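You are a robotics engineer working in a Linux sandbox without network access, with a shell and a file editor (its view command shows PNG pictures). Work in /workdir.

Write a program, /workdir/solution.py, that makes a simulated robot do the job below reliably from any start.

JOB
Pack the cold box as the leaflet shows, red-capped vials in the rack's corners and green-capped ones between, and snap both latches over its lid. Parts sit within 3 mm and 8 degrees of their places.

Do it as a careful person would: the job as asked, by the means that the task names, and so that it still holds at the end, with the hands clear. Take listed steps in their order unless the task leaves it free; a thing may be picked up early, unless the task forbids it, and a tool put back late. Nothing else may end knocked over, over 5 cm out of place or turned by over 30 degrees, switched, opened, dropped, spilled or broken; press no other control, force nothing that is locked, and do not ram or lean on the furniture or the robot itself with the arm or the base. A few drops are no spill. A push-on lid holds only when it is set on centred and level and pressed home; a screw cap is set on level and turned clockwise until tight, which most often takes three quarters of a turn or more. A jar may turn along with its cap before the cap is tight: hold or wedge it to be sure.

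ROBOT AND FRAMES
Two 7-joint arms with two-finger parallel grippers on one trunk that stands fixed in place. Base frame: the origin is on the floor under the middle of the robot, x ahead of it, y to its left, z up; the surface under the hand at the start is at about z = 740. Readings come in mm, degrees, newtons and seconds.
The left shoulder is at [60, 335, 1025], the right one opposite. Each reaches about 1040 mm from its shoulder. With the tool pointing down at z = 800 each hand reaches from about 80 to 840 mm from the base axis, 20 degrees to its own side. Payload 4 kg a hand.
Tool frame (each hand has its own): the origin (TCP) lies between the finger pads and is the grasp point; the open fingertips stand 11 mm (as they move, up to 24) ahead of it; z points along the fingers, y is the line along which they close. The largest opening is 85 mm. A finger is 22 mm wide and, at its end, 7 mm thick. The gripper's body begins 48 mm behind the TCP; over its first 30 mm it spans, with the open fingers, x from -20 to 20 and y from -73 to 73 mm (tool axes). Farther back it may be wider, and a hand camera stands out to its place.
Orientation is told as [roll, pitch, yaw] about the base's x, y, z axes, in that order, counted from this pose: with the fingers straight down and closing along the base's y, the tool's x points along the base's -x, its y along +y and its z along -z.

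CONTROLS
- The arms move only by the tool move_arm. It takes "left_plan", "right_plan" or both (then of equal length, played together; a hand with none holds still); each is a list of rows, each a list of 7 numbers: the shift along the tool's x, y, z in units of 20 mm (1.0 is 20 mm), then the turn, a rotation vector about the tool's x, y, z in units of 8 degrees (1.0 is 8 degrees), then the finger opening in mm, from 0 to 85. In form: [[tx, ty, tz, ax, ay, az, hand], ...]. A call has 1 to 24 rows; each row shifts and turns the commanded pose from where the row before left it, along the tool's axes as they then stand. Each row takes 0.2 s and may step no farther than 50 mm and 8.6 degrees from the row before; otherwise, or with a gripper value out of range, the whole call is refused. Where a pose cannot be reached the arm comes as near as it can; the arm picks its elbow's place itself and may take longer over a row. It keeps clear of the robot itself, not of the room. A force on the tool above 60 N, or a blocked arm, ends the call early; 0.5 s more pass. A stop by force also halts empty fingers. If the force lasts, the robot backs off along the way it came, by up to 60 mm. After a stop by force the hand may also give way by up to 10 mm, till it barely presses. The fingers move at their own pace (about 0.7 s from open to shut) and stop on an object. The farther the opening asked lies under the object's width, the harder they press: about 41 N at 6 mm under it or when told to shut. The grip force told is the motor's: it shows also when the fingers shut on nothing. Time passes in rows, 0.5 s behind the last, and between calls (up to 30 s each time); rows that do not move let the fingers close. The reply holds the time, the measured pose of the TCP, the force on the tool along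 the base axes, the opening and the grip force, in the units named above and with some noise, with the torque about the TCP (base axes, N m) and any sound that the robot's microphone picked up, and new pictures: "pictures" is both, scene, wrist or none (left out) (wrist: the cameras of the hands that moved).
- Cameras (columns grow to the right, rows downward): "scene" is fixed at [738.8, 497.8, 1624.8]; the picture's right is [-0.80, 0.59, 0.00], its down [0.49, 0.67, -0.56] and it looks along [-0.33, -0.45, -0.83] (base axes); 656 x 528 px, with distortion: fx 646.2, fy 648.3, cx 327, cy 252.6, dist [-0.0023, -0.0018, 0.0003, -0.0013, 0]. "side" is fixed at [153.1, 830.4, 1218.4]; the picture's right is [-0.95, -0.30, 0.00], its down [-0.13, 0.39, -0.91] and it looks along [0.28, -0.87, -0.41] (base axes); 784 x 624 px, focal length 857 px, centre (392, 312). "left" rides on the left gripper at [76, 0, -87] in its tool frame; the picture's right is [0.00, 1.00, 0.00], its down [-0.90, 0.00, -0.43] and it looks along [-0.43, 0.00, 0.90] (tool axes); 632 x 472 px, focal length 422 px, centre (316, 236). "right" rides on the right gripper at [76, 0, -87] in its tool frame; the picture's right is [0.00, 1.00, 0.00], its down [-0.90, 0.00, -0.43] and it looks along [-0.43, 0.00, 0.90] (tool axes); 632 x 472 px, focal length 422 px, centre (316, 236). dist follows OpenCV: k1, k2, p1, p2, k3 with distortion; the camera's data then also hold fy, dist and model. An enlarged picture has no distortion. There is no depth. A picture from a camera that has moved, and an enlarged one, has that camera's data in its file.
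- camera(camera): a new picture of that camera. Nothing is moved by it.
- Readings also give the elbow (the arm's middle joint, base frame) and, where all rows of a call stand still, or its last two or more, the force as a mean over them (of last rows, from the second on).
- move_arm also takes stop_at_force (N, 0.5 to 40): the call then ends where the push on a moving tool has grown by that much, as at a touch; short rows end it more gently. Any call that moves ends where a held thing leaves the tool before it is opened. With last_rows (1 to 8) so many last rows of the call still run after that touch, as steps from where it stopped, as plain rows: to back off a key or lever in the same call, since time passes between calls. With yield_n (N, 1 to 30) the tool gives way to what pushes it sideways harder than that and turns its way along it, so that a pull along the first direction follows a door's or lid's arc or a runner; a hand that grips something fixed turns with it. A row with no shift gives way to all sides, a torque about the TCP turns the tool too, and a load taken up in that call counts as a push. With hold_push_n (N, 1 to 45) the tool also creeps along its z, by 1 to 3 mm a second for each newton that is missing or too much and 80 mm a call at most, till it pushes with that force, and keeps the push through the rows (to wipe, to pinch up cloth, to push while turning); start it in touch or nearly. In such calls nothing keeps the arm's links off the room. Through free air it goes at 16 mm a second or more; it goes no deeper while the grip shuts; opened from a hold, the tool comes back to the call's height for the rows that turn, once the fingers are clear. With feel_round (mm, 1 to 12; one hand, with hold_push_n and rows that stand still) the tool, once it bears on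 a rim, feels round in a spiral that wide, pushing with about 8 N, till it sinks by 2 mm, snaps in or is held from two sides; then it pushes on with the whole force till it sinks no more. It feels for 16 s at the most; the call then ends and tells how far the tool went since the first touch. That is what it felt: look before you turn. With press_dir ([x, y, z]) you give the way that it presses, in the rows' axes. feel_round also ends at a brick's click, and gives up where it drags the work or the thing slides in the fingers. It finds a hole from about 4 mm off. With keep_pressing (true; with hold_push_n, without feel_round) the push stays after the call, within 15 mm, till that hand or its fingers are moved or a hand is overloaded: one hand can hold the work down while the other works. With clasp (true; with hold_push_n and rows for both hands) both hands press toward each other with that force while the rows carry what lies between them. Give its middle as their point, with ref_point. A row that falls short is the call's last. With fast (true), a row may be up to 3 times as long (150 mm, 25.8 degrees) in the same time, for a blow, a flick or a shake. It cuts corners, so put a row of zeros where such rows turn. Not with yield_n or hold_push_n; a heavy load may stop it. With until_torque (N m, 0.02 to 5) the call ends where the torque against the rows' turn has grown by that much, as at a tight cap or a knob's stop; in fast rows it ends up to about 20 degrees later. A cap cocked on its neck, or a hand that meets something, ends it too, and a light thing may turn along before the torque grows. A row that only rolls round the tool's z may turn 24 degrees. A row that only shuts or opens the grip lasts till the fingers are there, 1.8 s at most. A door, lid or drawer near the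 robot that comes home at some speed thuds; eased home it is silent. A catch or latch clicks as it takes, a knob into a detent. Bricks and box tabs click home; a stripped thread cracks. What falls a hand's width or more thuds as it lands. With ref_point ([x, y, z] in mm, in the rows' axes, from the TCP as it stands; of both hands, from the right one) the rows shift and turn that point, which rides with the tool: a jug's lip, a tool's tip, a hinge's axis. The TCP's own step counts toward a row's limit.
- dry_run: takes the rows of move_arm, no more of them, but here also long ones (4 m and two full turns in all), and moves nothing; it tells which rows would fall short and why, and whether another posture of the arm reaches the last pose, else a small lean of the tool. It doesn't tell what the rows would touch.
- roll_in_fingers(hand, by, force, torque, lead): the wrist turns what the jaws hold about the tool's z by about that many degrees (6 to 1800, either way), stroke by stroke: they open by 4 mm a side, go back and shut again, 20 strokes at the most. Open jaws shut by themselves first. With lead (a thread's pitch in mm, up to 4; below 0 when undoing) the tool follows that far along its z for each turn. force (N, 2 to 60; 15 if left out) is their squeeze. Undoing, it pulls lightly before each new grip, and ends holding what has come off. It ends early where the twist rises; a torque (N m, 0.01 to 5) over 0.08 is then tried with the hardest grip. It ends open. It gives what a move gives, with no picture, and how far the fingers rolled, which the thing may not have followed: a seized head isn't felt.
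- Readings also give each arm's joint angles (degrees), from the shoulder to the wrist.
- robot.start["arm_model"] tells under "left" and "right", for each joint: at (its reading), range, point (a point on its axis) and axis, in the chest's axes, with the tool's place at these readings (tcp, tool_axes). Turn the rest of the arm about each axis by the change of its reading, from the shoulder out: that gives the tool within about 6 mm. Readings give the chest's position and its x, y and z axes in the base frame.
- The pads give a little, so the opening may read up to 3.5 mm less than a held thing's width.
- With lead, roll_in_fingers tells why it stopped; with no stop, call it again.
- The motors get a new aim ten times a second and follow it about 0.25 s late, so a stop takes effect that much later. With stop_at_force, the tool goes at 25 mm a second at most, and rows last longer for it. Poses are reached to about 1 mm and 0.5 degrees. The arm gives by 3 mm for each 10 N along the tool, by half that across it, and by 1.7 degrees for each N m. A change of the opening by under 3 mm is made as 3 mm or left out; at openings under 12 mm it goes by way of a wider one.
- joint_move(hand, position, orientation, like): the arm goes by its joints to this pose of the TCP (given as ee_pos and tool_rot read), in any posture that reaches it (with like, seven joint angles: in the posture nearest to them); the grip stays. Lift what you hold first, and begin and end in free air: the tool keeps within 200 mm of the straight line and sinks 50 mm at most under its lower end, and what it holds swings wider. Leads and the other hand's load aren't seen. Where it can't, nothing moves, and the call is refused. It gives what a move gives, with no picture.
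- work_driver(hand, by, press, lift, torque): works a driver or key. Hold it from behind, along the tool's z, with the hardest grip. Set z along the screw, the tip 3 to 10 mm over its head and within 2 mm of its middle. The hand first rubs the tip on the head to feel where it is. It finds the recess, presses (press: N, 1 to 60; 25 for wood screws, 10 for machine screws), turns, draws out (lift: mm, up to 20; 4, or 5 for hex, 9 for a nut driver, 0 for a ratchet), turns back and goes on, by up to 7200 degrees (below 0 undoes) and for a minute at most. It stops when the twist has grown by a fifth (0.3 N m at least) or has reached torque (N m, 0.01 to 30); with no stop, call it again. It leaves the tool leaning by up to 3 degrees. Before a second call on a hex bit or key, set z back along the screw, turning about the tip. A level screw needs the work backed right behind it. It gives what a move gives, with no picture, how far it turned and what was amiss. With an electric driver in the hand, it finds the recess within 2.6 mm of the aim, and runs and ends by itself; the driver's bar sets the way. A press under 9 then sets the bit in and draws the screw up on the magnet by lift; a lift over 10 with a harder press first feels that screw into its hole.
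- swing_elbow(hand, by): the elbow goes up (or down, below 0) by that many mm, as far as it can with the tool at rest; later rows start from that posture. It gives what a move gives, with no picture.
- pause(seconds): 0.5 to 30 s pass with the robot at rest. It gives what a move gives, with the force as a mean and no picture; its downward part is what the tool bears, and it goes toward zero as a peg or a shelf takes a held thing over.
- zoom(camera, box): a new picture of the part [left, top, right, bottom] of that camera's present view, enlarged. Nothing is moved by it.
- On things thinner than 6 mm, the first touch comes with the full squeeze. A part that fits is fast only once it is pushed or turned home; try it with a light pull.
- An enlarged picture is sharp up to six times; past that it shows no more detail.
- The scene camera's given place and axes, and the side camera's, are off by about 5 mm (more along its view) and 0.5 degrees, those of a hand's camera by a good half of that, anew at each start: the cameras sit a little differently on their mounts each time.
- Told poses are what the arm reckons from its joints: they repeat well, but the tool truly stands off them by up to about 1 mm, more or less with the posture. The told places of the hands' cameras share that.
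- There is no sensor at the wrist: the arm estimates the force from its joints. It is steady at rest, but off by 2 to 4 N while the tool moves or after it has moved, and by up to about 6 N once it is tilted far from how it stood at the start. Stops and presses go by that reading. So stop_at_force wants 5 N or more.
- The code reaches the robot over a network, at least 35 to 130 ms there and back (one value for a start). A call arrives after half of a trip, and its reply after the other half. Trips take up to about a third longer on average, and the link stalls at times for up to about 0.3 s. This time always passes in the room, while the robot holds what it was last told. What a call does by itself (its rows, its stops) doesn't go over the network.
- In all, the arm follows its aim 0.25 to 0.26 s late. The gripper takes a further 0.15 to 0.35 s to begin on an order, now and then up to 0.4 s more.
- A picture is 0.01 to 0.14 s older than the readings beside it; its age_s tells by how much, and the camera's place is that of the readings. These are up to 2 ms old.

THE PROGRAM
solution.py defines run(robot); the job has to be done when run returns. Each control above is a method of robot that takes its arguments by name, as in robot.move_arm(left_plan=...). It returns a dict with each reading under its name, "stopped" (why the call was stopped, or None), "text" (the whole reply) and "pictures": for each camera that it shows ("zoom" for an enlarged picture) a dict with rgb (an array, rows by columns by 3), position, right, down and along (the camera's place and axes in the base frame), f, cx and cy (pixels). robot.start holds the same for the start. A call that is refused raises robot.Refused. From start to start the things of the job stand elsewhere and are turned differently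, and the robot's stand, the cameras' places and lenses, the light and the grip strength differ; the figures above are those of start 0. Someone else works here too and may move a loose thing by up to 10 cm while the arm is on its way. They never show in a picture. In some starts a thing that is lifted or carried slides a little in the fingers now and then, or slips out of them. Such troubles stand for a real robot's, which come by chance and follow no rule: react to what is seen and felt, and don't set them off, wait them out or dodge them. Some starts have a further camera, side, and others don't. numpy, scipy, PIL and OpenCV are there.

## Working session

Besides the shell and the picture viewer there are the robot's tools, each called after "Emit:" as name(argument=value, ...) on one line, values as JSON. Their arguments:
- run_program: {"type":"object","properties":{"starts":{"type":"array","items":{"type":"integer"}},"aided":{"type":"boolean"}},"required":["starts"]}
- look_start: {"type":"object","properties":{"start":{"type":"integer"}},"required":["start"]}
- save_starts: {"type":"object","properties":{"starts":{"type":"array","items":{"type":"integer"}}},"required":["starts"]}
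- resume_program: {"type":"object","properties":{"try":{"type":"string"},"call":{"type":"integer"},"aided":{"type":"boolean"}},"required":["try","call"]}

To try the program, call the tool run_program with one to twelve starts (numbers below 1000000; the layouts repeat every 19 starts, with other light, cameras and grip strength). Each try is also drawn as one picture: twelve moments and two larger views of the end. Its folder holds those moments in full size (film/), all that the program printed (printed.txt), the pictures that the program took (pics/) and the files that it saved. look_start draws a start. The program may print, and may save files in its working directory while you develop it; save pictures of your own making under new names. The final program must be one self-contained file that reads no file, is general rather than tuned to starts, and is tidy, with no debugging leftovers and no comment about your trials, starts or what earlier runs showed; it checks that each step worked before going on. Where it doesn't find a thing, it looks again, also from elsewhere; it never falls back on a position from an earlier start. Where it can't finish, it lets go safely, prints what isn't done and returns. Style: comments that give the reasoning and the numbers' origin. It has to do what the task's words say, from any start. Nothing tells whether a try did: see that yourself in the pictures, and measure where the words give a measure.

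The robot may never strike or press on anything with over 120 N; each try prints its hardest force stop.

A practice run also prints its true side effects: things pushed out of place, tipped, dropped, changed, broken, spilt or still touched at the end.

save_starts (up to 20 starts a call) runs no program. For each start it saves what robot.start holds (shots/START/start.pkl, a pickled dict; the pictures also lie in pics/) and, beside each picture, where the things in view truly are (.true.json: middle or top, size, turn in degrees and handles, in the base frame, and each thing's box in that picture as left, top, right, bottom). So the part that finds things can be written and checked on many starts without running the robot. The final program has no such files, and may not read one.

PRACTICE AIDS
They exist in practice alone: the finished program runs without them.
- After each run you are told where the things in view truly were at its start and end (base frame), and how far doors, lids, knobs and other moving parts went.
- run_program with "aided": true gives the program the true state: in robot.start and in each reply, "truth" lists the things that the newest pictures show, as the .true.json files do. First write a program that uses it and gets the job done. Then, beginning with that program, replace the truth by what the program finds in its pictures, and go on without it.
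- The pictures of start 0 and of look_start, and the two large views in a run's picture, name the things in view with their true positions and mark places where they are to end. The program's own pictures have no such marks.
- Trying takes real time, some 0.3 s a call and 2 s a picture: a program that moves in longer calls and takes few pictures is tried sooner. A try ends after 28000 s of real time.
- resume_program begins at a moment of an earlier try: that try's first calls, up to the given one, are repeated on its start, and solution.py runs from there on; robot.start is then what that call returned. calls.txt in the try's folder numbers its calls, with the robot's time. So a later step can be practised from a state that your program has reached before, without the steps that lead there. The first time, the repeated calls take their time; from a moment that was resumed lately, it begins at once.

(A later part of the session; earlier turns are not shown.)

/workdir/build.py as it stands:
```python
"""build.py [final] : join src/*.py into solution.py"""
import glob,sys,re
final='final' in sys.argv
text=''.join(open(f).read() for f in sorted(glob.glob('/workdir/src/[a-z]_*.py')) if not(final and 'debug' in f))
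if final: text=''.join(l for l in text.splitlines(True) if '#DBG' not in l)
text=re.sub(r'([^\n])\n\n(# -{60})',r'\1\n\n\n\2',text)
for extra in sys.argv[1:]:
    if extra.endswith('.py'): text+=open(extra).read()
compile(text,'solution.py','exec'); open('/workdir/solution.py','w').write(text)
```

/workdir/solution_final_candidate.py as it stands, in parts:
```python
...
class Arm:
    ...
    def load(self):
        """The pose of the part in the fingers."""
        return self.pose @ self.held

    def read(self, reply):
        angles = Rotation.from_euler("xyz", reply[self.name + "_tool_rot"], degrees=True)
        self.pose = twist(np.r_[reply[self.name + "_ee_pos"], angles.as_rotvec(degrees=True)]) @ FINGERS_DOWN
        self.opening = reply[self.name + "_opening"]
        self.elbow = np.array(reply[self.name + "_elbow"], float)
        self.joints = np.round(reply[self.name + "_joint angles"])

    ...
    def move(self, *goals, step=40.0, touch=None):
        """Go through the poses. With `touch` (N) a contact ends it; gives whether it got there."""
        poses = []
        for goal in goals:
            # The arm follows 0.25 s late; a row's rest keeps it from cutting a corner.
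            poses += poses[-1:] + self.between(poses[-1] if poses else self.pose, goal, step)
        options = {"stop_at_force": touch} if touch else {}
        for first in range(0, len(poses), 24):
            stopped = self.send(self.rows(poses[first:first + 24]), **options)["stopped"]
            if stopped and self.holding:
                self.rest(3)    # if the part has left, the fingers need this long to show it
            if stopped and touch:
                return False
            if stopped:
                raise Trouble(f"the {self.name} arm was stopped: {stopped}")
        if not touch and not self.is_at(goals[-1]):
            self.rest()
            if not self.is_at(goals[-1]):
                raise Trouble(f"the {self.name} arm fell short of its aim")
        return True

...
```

```bash
cd /workdir; cat runs/026_start107/printed.txt; grep -v -E "s (move_arm|zoom|camera)$" runs/026_start107/calls.txt | head -40; ls runs/026_start107/pics | grep png | tr '\n' ' '; ls /tmp/*.py tools 2>/dev/null | tr '\n' ' '
```

```text
Setback: the coolant pack left the fingers
Setback: row 1 steps farther than a row can; nothing moved
Setback: row 1 steps farther than a row can; nothing moved
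Setback: the inner cover left the fingers
2 7.7 s joint_move
4 12.2 s joint_move
112 213.6 s swing_elbow
126 233.3 s swing_elbow
181 325.0 s swing_elbow
210 362.7 s swing_elbow
272 446.4 s swing_elbow
302 488.5 s swing_elbow
359 588.1 s swing_elbow
374 610.6 s swing_elbow
377 614.7 s swing_elbow
386 628.0 s swing_elbow
523 820.2 s joint_move
530 843.9 s joint_move
532 849.4 s joint_move
539 872.5 s joint_move
000_left.png 000_right.png 000_scene.png 000_side.png 006_scene.png 009_left.png 011_left.png 013_left.png 016_left.png 019_left.png 023_right.png 024_right.png 027_right.png 029_right.png 032_right.png 035_right.png 037_right.png 040_right.png 044_left.png 047_left.png 050_left.png 053_left.png 055_left.png 058_left.png 061_left.png 068_right.png 071_right.png 074_right.png 078_left.png 080_left.png 083_left.png 085_left.png 088_left.png 090_left.png 092_left.png 097_left.png 110_left.png 112_left.png 114_left.png 117_left.png 120_left.png 125_left.png 137_left.png 140_left.png 143_left.png 145_left.png 150_left.png 156_left.png 168_left.png 170_left.png 172_left.png 175_left.png 177_left.png 181_left.png 189_left.png 191_left.png 193_left.png 196_left.png 199_left.png 203_left.png 210_left.png 213_right.png 216_right.png 219_right.png 221_right.png 225_right.png 226_zoom.png 242_right.png 244_right.png 247_right.png 250_right.png 252_right.png 256_right.png 257_zoom.png 273_right.png 275_right.png 277_right.png 279_right.png 282_right.png 286_right.png 287_zoom.png 298_right.png 301_right.png 303_right.png 305_right.png 308_right.png 313_right.png 314_zoom.png 330_right.png 333_left.png 336_left.png 338_left.png 340_left.png 345_left.png 346_zoom.png 356_left.png 358_left.png 360_left.png 362_left.png 364_left.png 381_right.png 383_right.png 385_right.png 389_left.png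 391_left.png 393_left.png 395_left.png 397_left.png 399_left.png 402_left.png 408_left.png 409_zoom.png 419_left.png 423_left.png 426_left.png 428_left.png 431_left.png 436_left.png 437_zoom.png 446_left.png 448_left.png 450_left.png 452_left.png 455_left.png 459_left.png 460_zoom.png 475_left.png 477_left.png 479_left.png 481_left.png 484_left.png 487_left.png 493_right.png 495_right.png 497_right.png 500_left.png 502_left.png 504_left.png 506_left.png 509_left.png 511_left.png 513_left.png 515_left.png 519_left.png 525_left.png 528_right.png 530_right.png 532_right.png 535_right.png 540_right.png 554_right.png 556_right.png 558_right.png 560_right.png 562_right.png 564_right.png 568_right.png 575_right.png 579_right.png 589_left.png /tmp/ed.py /tmp/lib1.py /tmp/patch_build.py /tmp/t.py /tmp/td1.py /tmp/unused.py 
```

View /workdir/runs/026_start107/film.png

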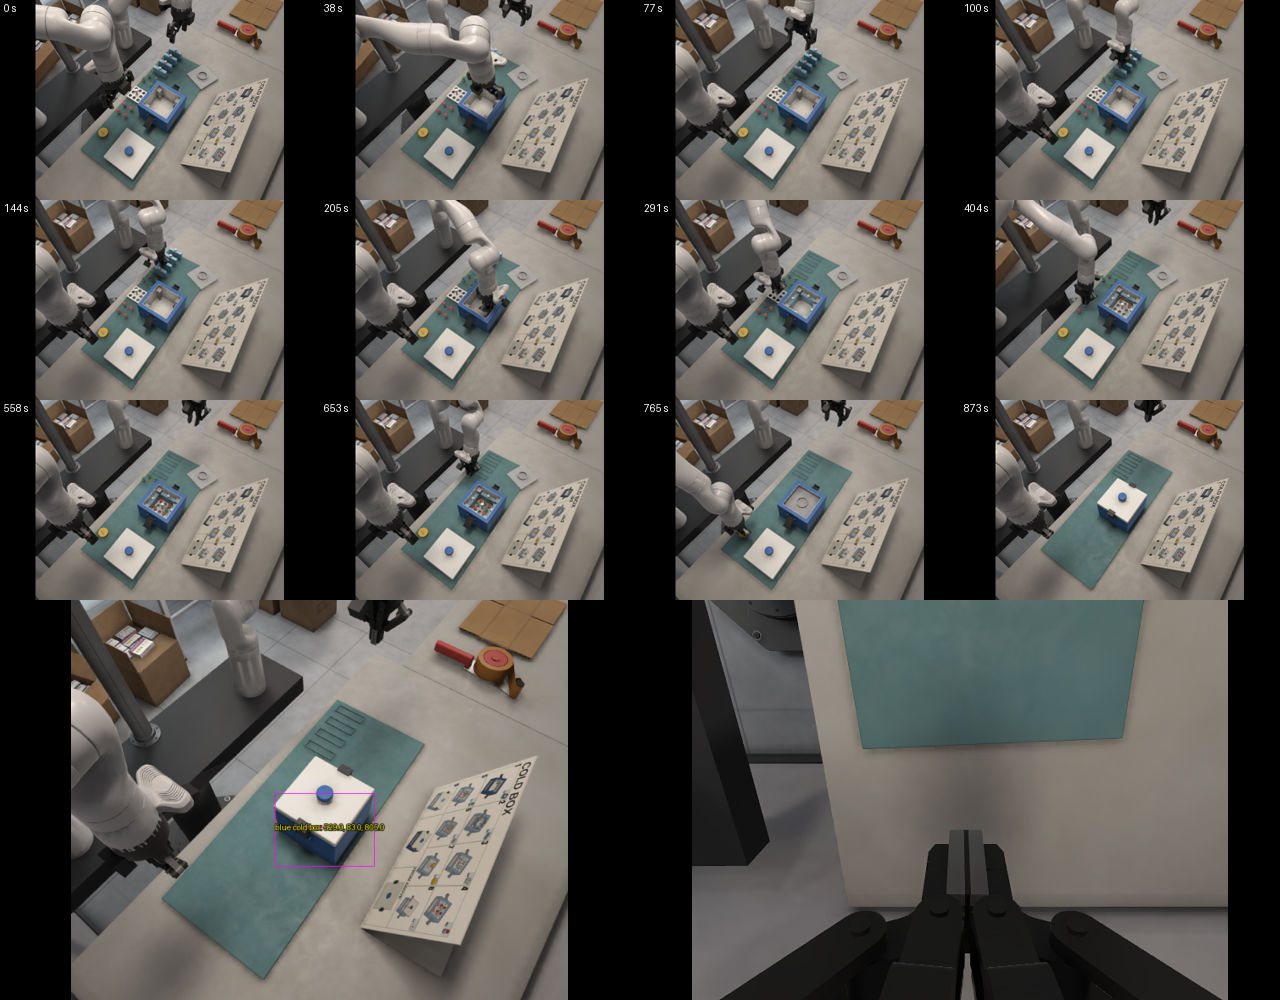

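```bash
cd /workdir; cat > /tmp/seq.py <<'E'
import json,glob,sys,os,numpy as np
d=sys.argv[1]; lo,hi=int(sys.argv[2]),int(sys.argv[3])
for f in sorted(glob.glob(d+'/pics/*.json')):
    b=os.path.basename(f); n=int(b[:3])
    if 'true' in b or not lo<=n<=hi: continue
    j=json.load(open(f))
    r=np.array(j['right']); print(b, np.round(j['position']), 'yaw',round(np.degrees(np.arctan2(-r[0],r[1]))))
E
python3 /tmp/seq.py runs/026_start107 40 100; python3 /tmp/seq.py runs/026_start107 330 412; sed -n 330,392p runs/026_start107/calls.txt | awk '{printf "%s:%s:%s ", $1,$2,substr($4,1,5)}'
```

```text
040_right.json [ 493. -191. 1136.] yaw -90
044_left.json [ 532.   10. 1088.] yaw 90
047_left.json [ 404.  170. 1137.] yaw 90
050_left.json [ 467.  352. 1138.] yaw 90
053_left.json [ 386.  245. 1020.] yaw 90
055_left.json [387. 201. 960.] yaw 92
058_left.json [387. 201. 928.] yaw 92
061_left.json [388. 202. 928.] yaw 92
068_right.json [ 522.  156. 1090.] yaw -84
071_right.json [ 417.  -14. 1135.] yaw -94
074_right.json [ 493. -191. 1136.] yaw -91
078_left.json [ 521.   10. 1088.] yaw 83
080_left.json [ 403.  171. 1138.] yaw 84
083_left.json [ 462.  353. 1138.] yaw 74
085_left.json [ 387.  252. 1018.] yaw 72
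088_left.json [389. 162. 939.] yaw 92
090_left.json [389. 163. 907.] yaw 92
092_left.json [389. 163. 907.] yaw 92
097_left.json [ 531.   42. 1042.] yaw 92
330_right.json [ 588.   36. 1012.] yaw 137
333_left.json [ 399.  150. 1016.] yaw 90
336_left.json [429. 110. 929.] yaw 120
338_left.json [429. 110. 899.] yaw 120
340_left.json [429. 110. 900.] yaw 120
345_left.json [ 614.   87. 1035.] yaw -177
346_zoom.json [ 614.   87. 1034.] yaw -177
356_left.json [ 616.   87. 1007.] yaw -177
358_left.json [ 398.  196. 1016.] yaw 90
360_left.json [366. 155. 929.] yaw 60
362_left.json [368. 154. 900.] yaw 60
364_left.json [368. 154. 900.] yaw 60
381_right.json [ 552.  153. 1089.] yaw -108
383_right.json [ 413.  -14. 1136.] yaw -86
385_right.json [ 494. -191. 1135.] yaw -89
389_left.json [ 522.   10. 1088.] yaw 84
391_left.json [ 411.  171. 1138.] yaw 108
393_left.json [ 463.  354. 1138.] yaw 79
395_left.json [ 400.  196. 1017.] yaw 102
397_left.json [440. 166. 929.] yaw 135
399_left.json [440. 164. 900.] yaw 135
402_left.json [440. 165. 899.] yaw 135
408_left.json [ 527.  169. 1035.] yaw -88
409_zoom.json [ 527.  169. 1035.] yaw -88
330:541.1:move_ 331:542.3:move_ 332:544.0:move_ 333:546.2:move_ 334:548.8:move_ 335:549.6:move_ 336:551.7:move_ 337:552.5:move_ 338:555.0:move_ 339:555.8:move_ 340:557.6:move_ 341:560.2:move_ 342:561.0:move_ 343:563.1:move_ 344:563.9:move_ 345:566.3:move_ 346:567.1:move_ 347:569.5:move_ 348:570.2:move_ 349:572.8:move_ 350:573.6:move_ 351:575.5:move_ 352:576.2:move_ 353:577.1:move_ 354:578.5:move_ 355:579.3:move_ 356:580.3:move_ 357:582.0:move_ 358:586.4:move_ 359:588.1:swing 360:588.9:move_ 361:589.0:zoom 362:593.6:move_ 363:594.4:move_ 364:595.2:move_ 365:596.0:move_ 366:596.9:move_ 367:597.7:move_ 368:599.3:move_ 369:600.5:move_ 370:602.1:move_ 371:602.9:move_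 372:608.4:move_ 373:609.4:move_ 374:610.6:swing 375:611.4:move_ 376:613.4:move_ 377:614.7:swing 378:615.6:move_ 379:617.5:move_ 380:618.2:move_ 381:619.5:move_ 382:620.3:move_ 383:621.3:move_ 384:623.1:move_ 385:626.3:move_ 386:628.0:swing 387:628.8:move_ 388:628.9:zoom 389:633.6:move_ 390:634.4:move_ 391:635.2:move_ 392:636.0:move_ 
```

```bash
cd /workdir; cat > /tmp/sheet.py <<'E'
import glob,os,sys,cv2,numpy as np
tiles=[]
for s in (100,101,103,106,107,111):
    d=f'runs/026_start{s}/pics'
    fs=sorted(glob.glob(d+'/*.png'))
    names=[os.path.basename(f) for f in fs]
    # first right picture after the first left grasp
    i=[k for k,n in enumerate(names) if int(n[:3])>52 and 'right' in n][0]
    print(s,names[i-5:i+1])
    row=[]
    j=[k for k in range(i,len(names)) if 'left' in names[k]][1]
    for k in (i-2,i-1,j):
        im=cv2.resize(cv2.imread(fs[k]),(316,236)); cv2.putText(im,f'{s} {names[k]}',(3,14),0,.5,(0,255,255),1); row.append(im)
    tiles.append(np.vstack(row))
cv2.imwrite('/tmp/slips.png',np.hstack(tiles))
E
python3 /tmp/sheet.py
```

```text
100 ['050_left.png', '053_left.png', '055_left.png', '058_left.png', '060_left.png', '066_right.png']
101 ['055_left.png', '058_left.png', '061_left.png', '068_left.png', '087_left.png', '103_right.png']
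103 ['108_left.png', '111_left.png', '114_left.png', '116_left.png', '118_left.png', '125_right.png']
106 ['080_left.png', '085_left.png', '087_left.png', '090_left.png', '095_left.png', '102_right.png']
107 ['050_left.png', '053_left.png', '055_left.png', '058_left.png', '061_left.png', '068_right.png']
111 ['117_left.png', '121_left.png', '123_left.png', '125_left.png', '127_left.png', '134_right.png']
```

View /tmp/slips.png

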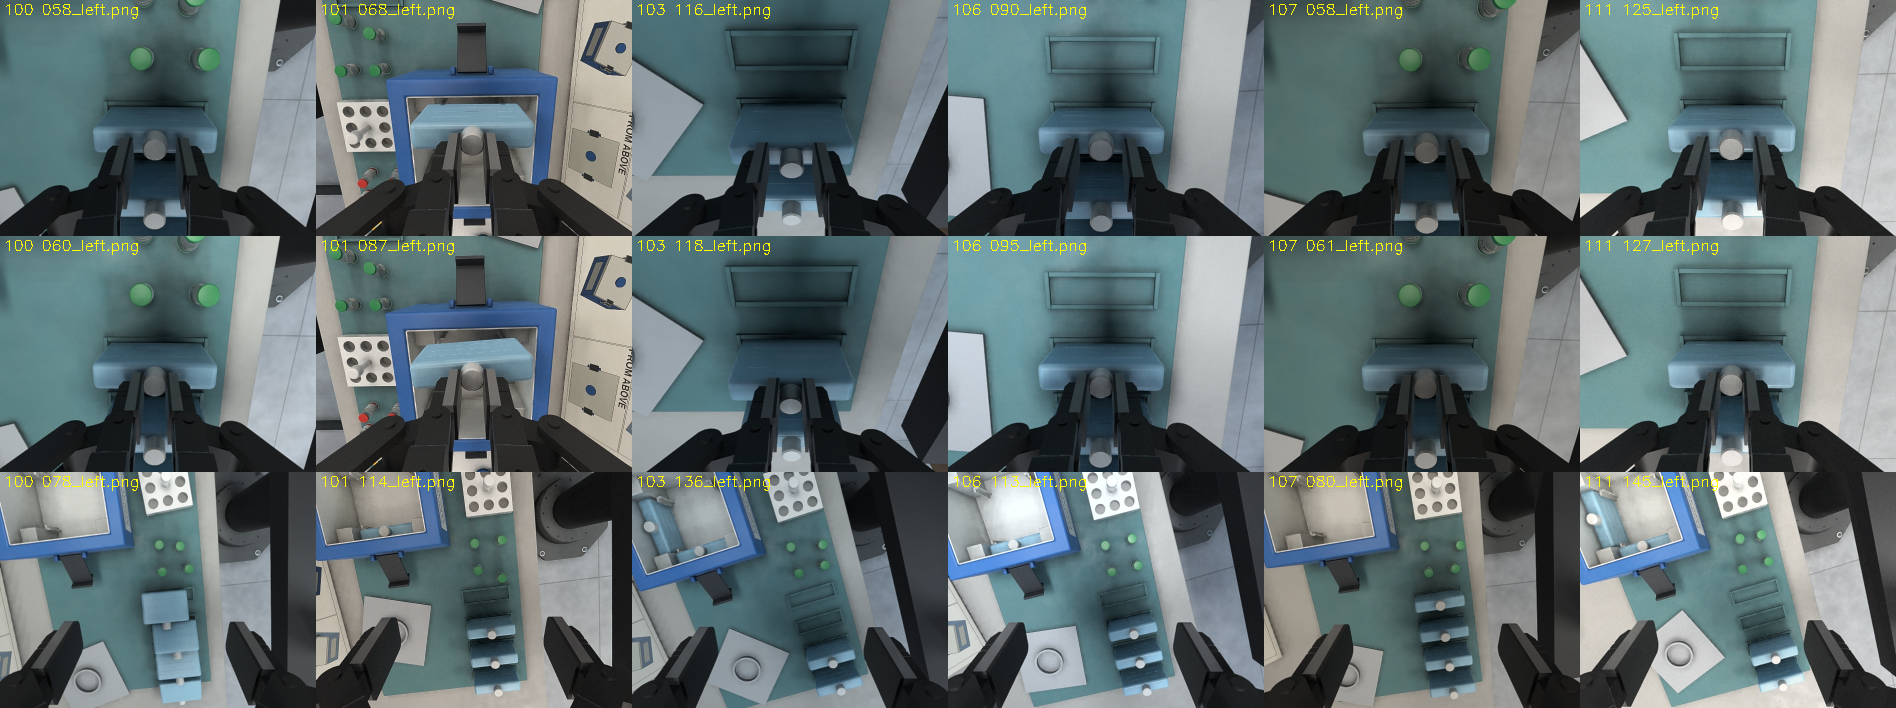

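```bash
cd /workdir; python3 - <<'E'
p='src/e_arm.py'; s=open(p).read()
old="""        for first in range(0, len(poses), 24):
"""
new="""        # A call has 24 rows at most. The next one repeats its last pose, so that what the arm
        # still lacks of that doesn't add to a full row.
        for first in range(0, max(1, len(poses) - 1), 23):
"""
assert s.count(old)==1
open(p,'w').write(s.replace(old,new))
for n in (1,2,23,24,25,47,48,70):
    ps=list(range(n)); print(n,[(ps[f:f+24][0],ps[f:f+24][-1]) for f in range(0,max(1,n-1),23)])
E
python3 build.py final; diff solution.py solution_final_candidate.py
cat > /tmp/ends.py <<'E'
"""ends.py prefix starts... : logger in ring, last left picture, end scene"""
import glob,os,sys,cv2,json,numpy as np
pre=sys.argv[1]; tiles=[]
for s in sys.argv[2:]:
    d=f'runs/{pre}_start{s}'
    left=sorted(glob.glob(d+'/pics/*_left.png'),key=lambda f:int(os.path.basename(f).split('_')[0]))[-1]
    rights=sorted(glob.glob(d+'/pics/*_right.png'),key=lambda f:int(os.path.basename(f).split('_')[0]))
    end=sorted(glob.glob(d+'/film/*.png'))[-1]
    a=cv2.imread(end)
    hsv=cv2.cvtColor(a,cv2.COLOR_BGR2HSV); m=((hsv[...,0]>102)&(hsv[...,0]<118)&(hsv[...,1]>140)&(hsv[...,2]>50)).astype(np.uint8)
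    m=cv2.morphologyEx(m,cv2.MORPH_OPEN,np.ones((5,5)))
    n,l,st,c=cv2.connectedComponentsWithStats(cv2.dilate(m,np.ones((41,41))))
    cx,cy=c[1+st[1:,4].argmax()] if n>1 else (a.shape[1]/2,a.shape[0]/2)
    a=cv2.resize(cv2.getRectSubPix(a,(240,180),(float(cx),float(cy)-15)),(316,236),interpolation=cv2.INTER_CUBIC)
    col=[cv2.resize(cv2.imread(f),(316,236),interpolation=cv2.INTER_AREA) for f in (rights[-8],left)]+[a]
    for im in col: cv2.putText(im,str(s),(3,16),0,.55,(0,255,255),2)
    tiles.append(np.vstack(col))
cv2.imwrite('/tmp/ends.png',np.vstack([np.hstack(tiles[i:i+6]) for i in range(0,len(tiles),6)]))
E
python3 /tmp/ends.py 026 $(seq 100 111)
```

```text
1 [(0, 0)]
2 [(0, 1)]
23 [(0, 22)]
24 [(0, 23)]
25 [(0, 23), (23, 24)]
47 [(0, 23), (23, 46)]
48 [(0, 23), (23, 46), (46, 47)]
70 [(0, 23), (23, 46), (46, 69)]
957,959c957
<         # A call has 24 rows at most. The next one repeats its last pose, so that what the arm
<         # still lacks of that doesn't add to a full row.
<         for first in range(0, max(1, len(poses) - 1), 23):
---
>         for first in range(0, len(poses), 24):
```

View /tmp/ends.png

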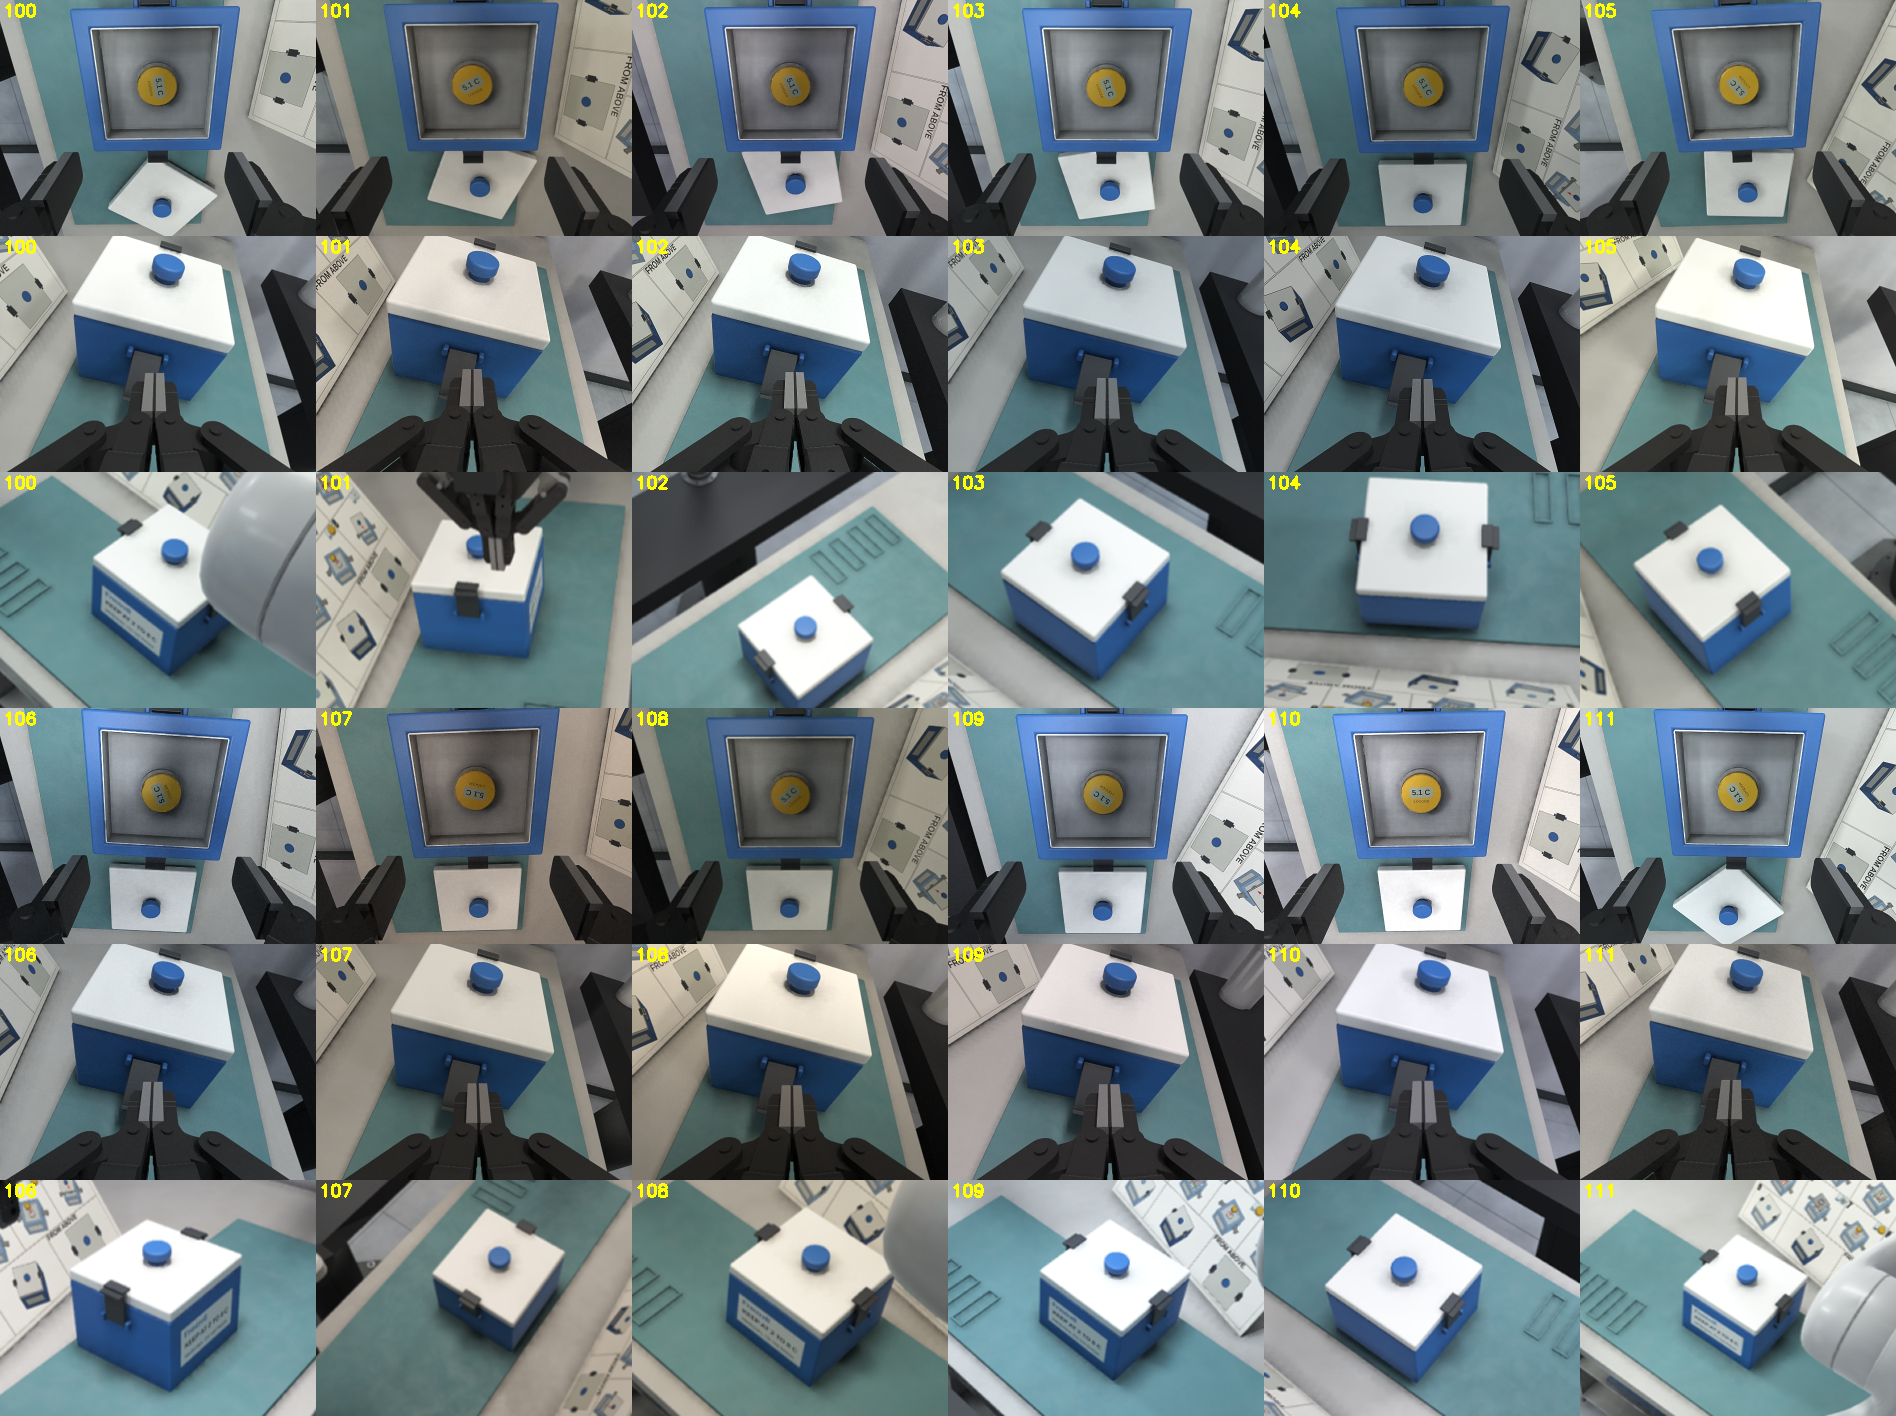

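```bash
cd /workdir; grep -c DBG solution.py; md5sum solution.py; cp solution.py solution_final_candidate.py
```

```text
0
8e0125c6cf7c466b5255d2ff37ba426a  solution.py
```

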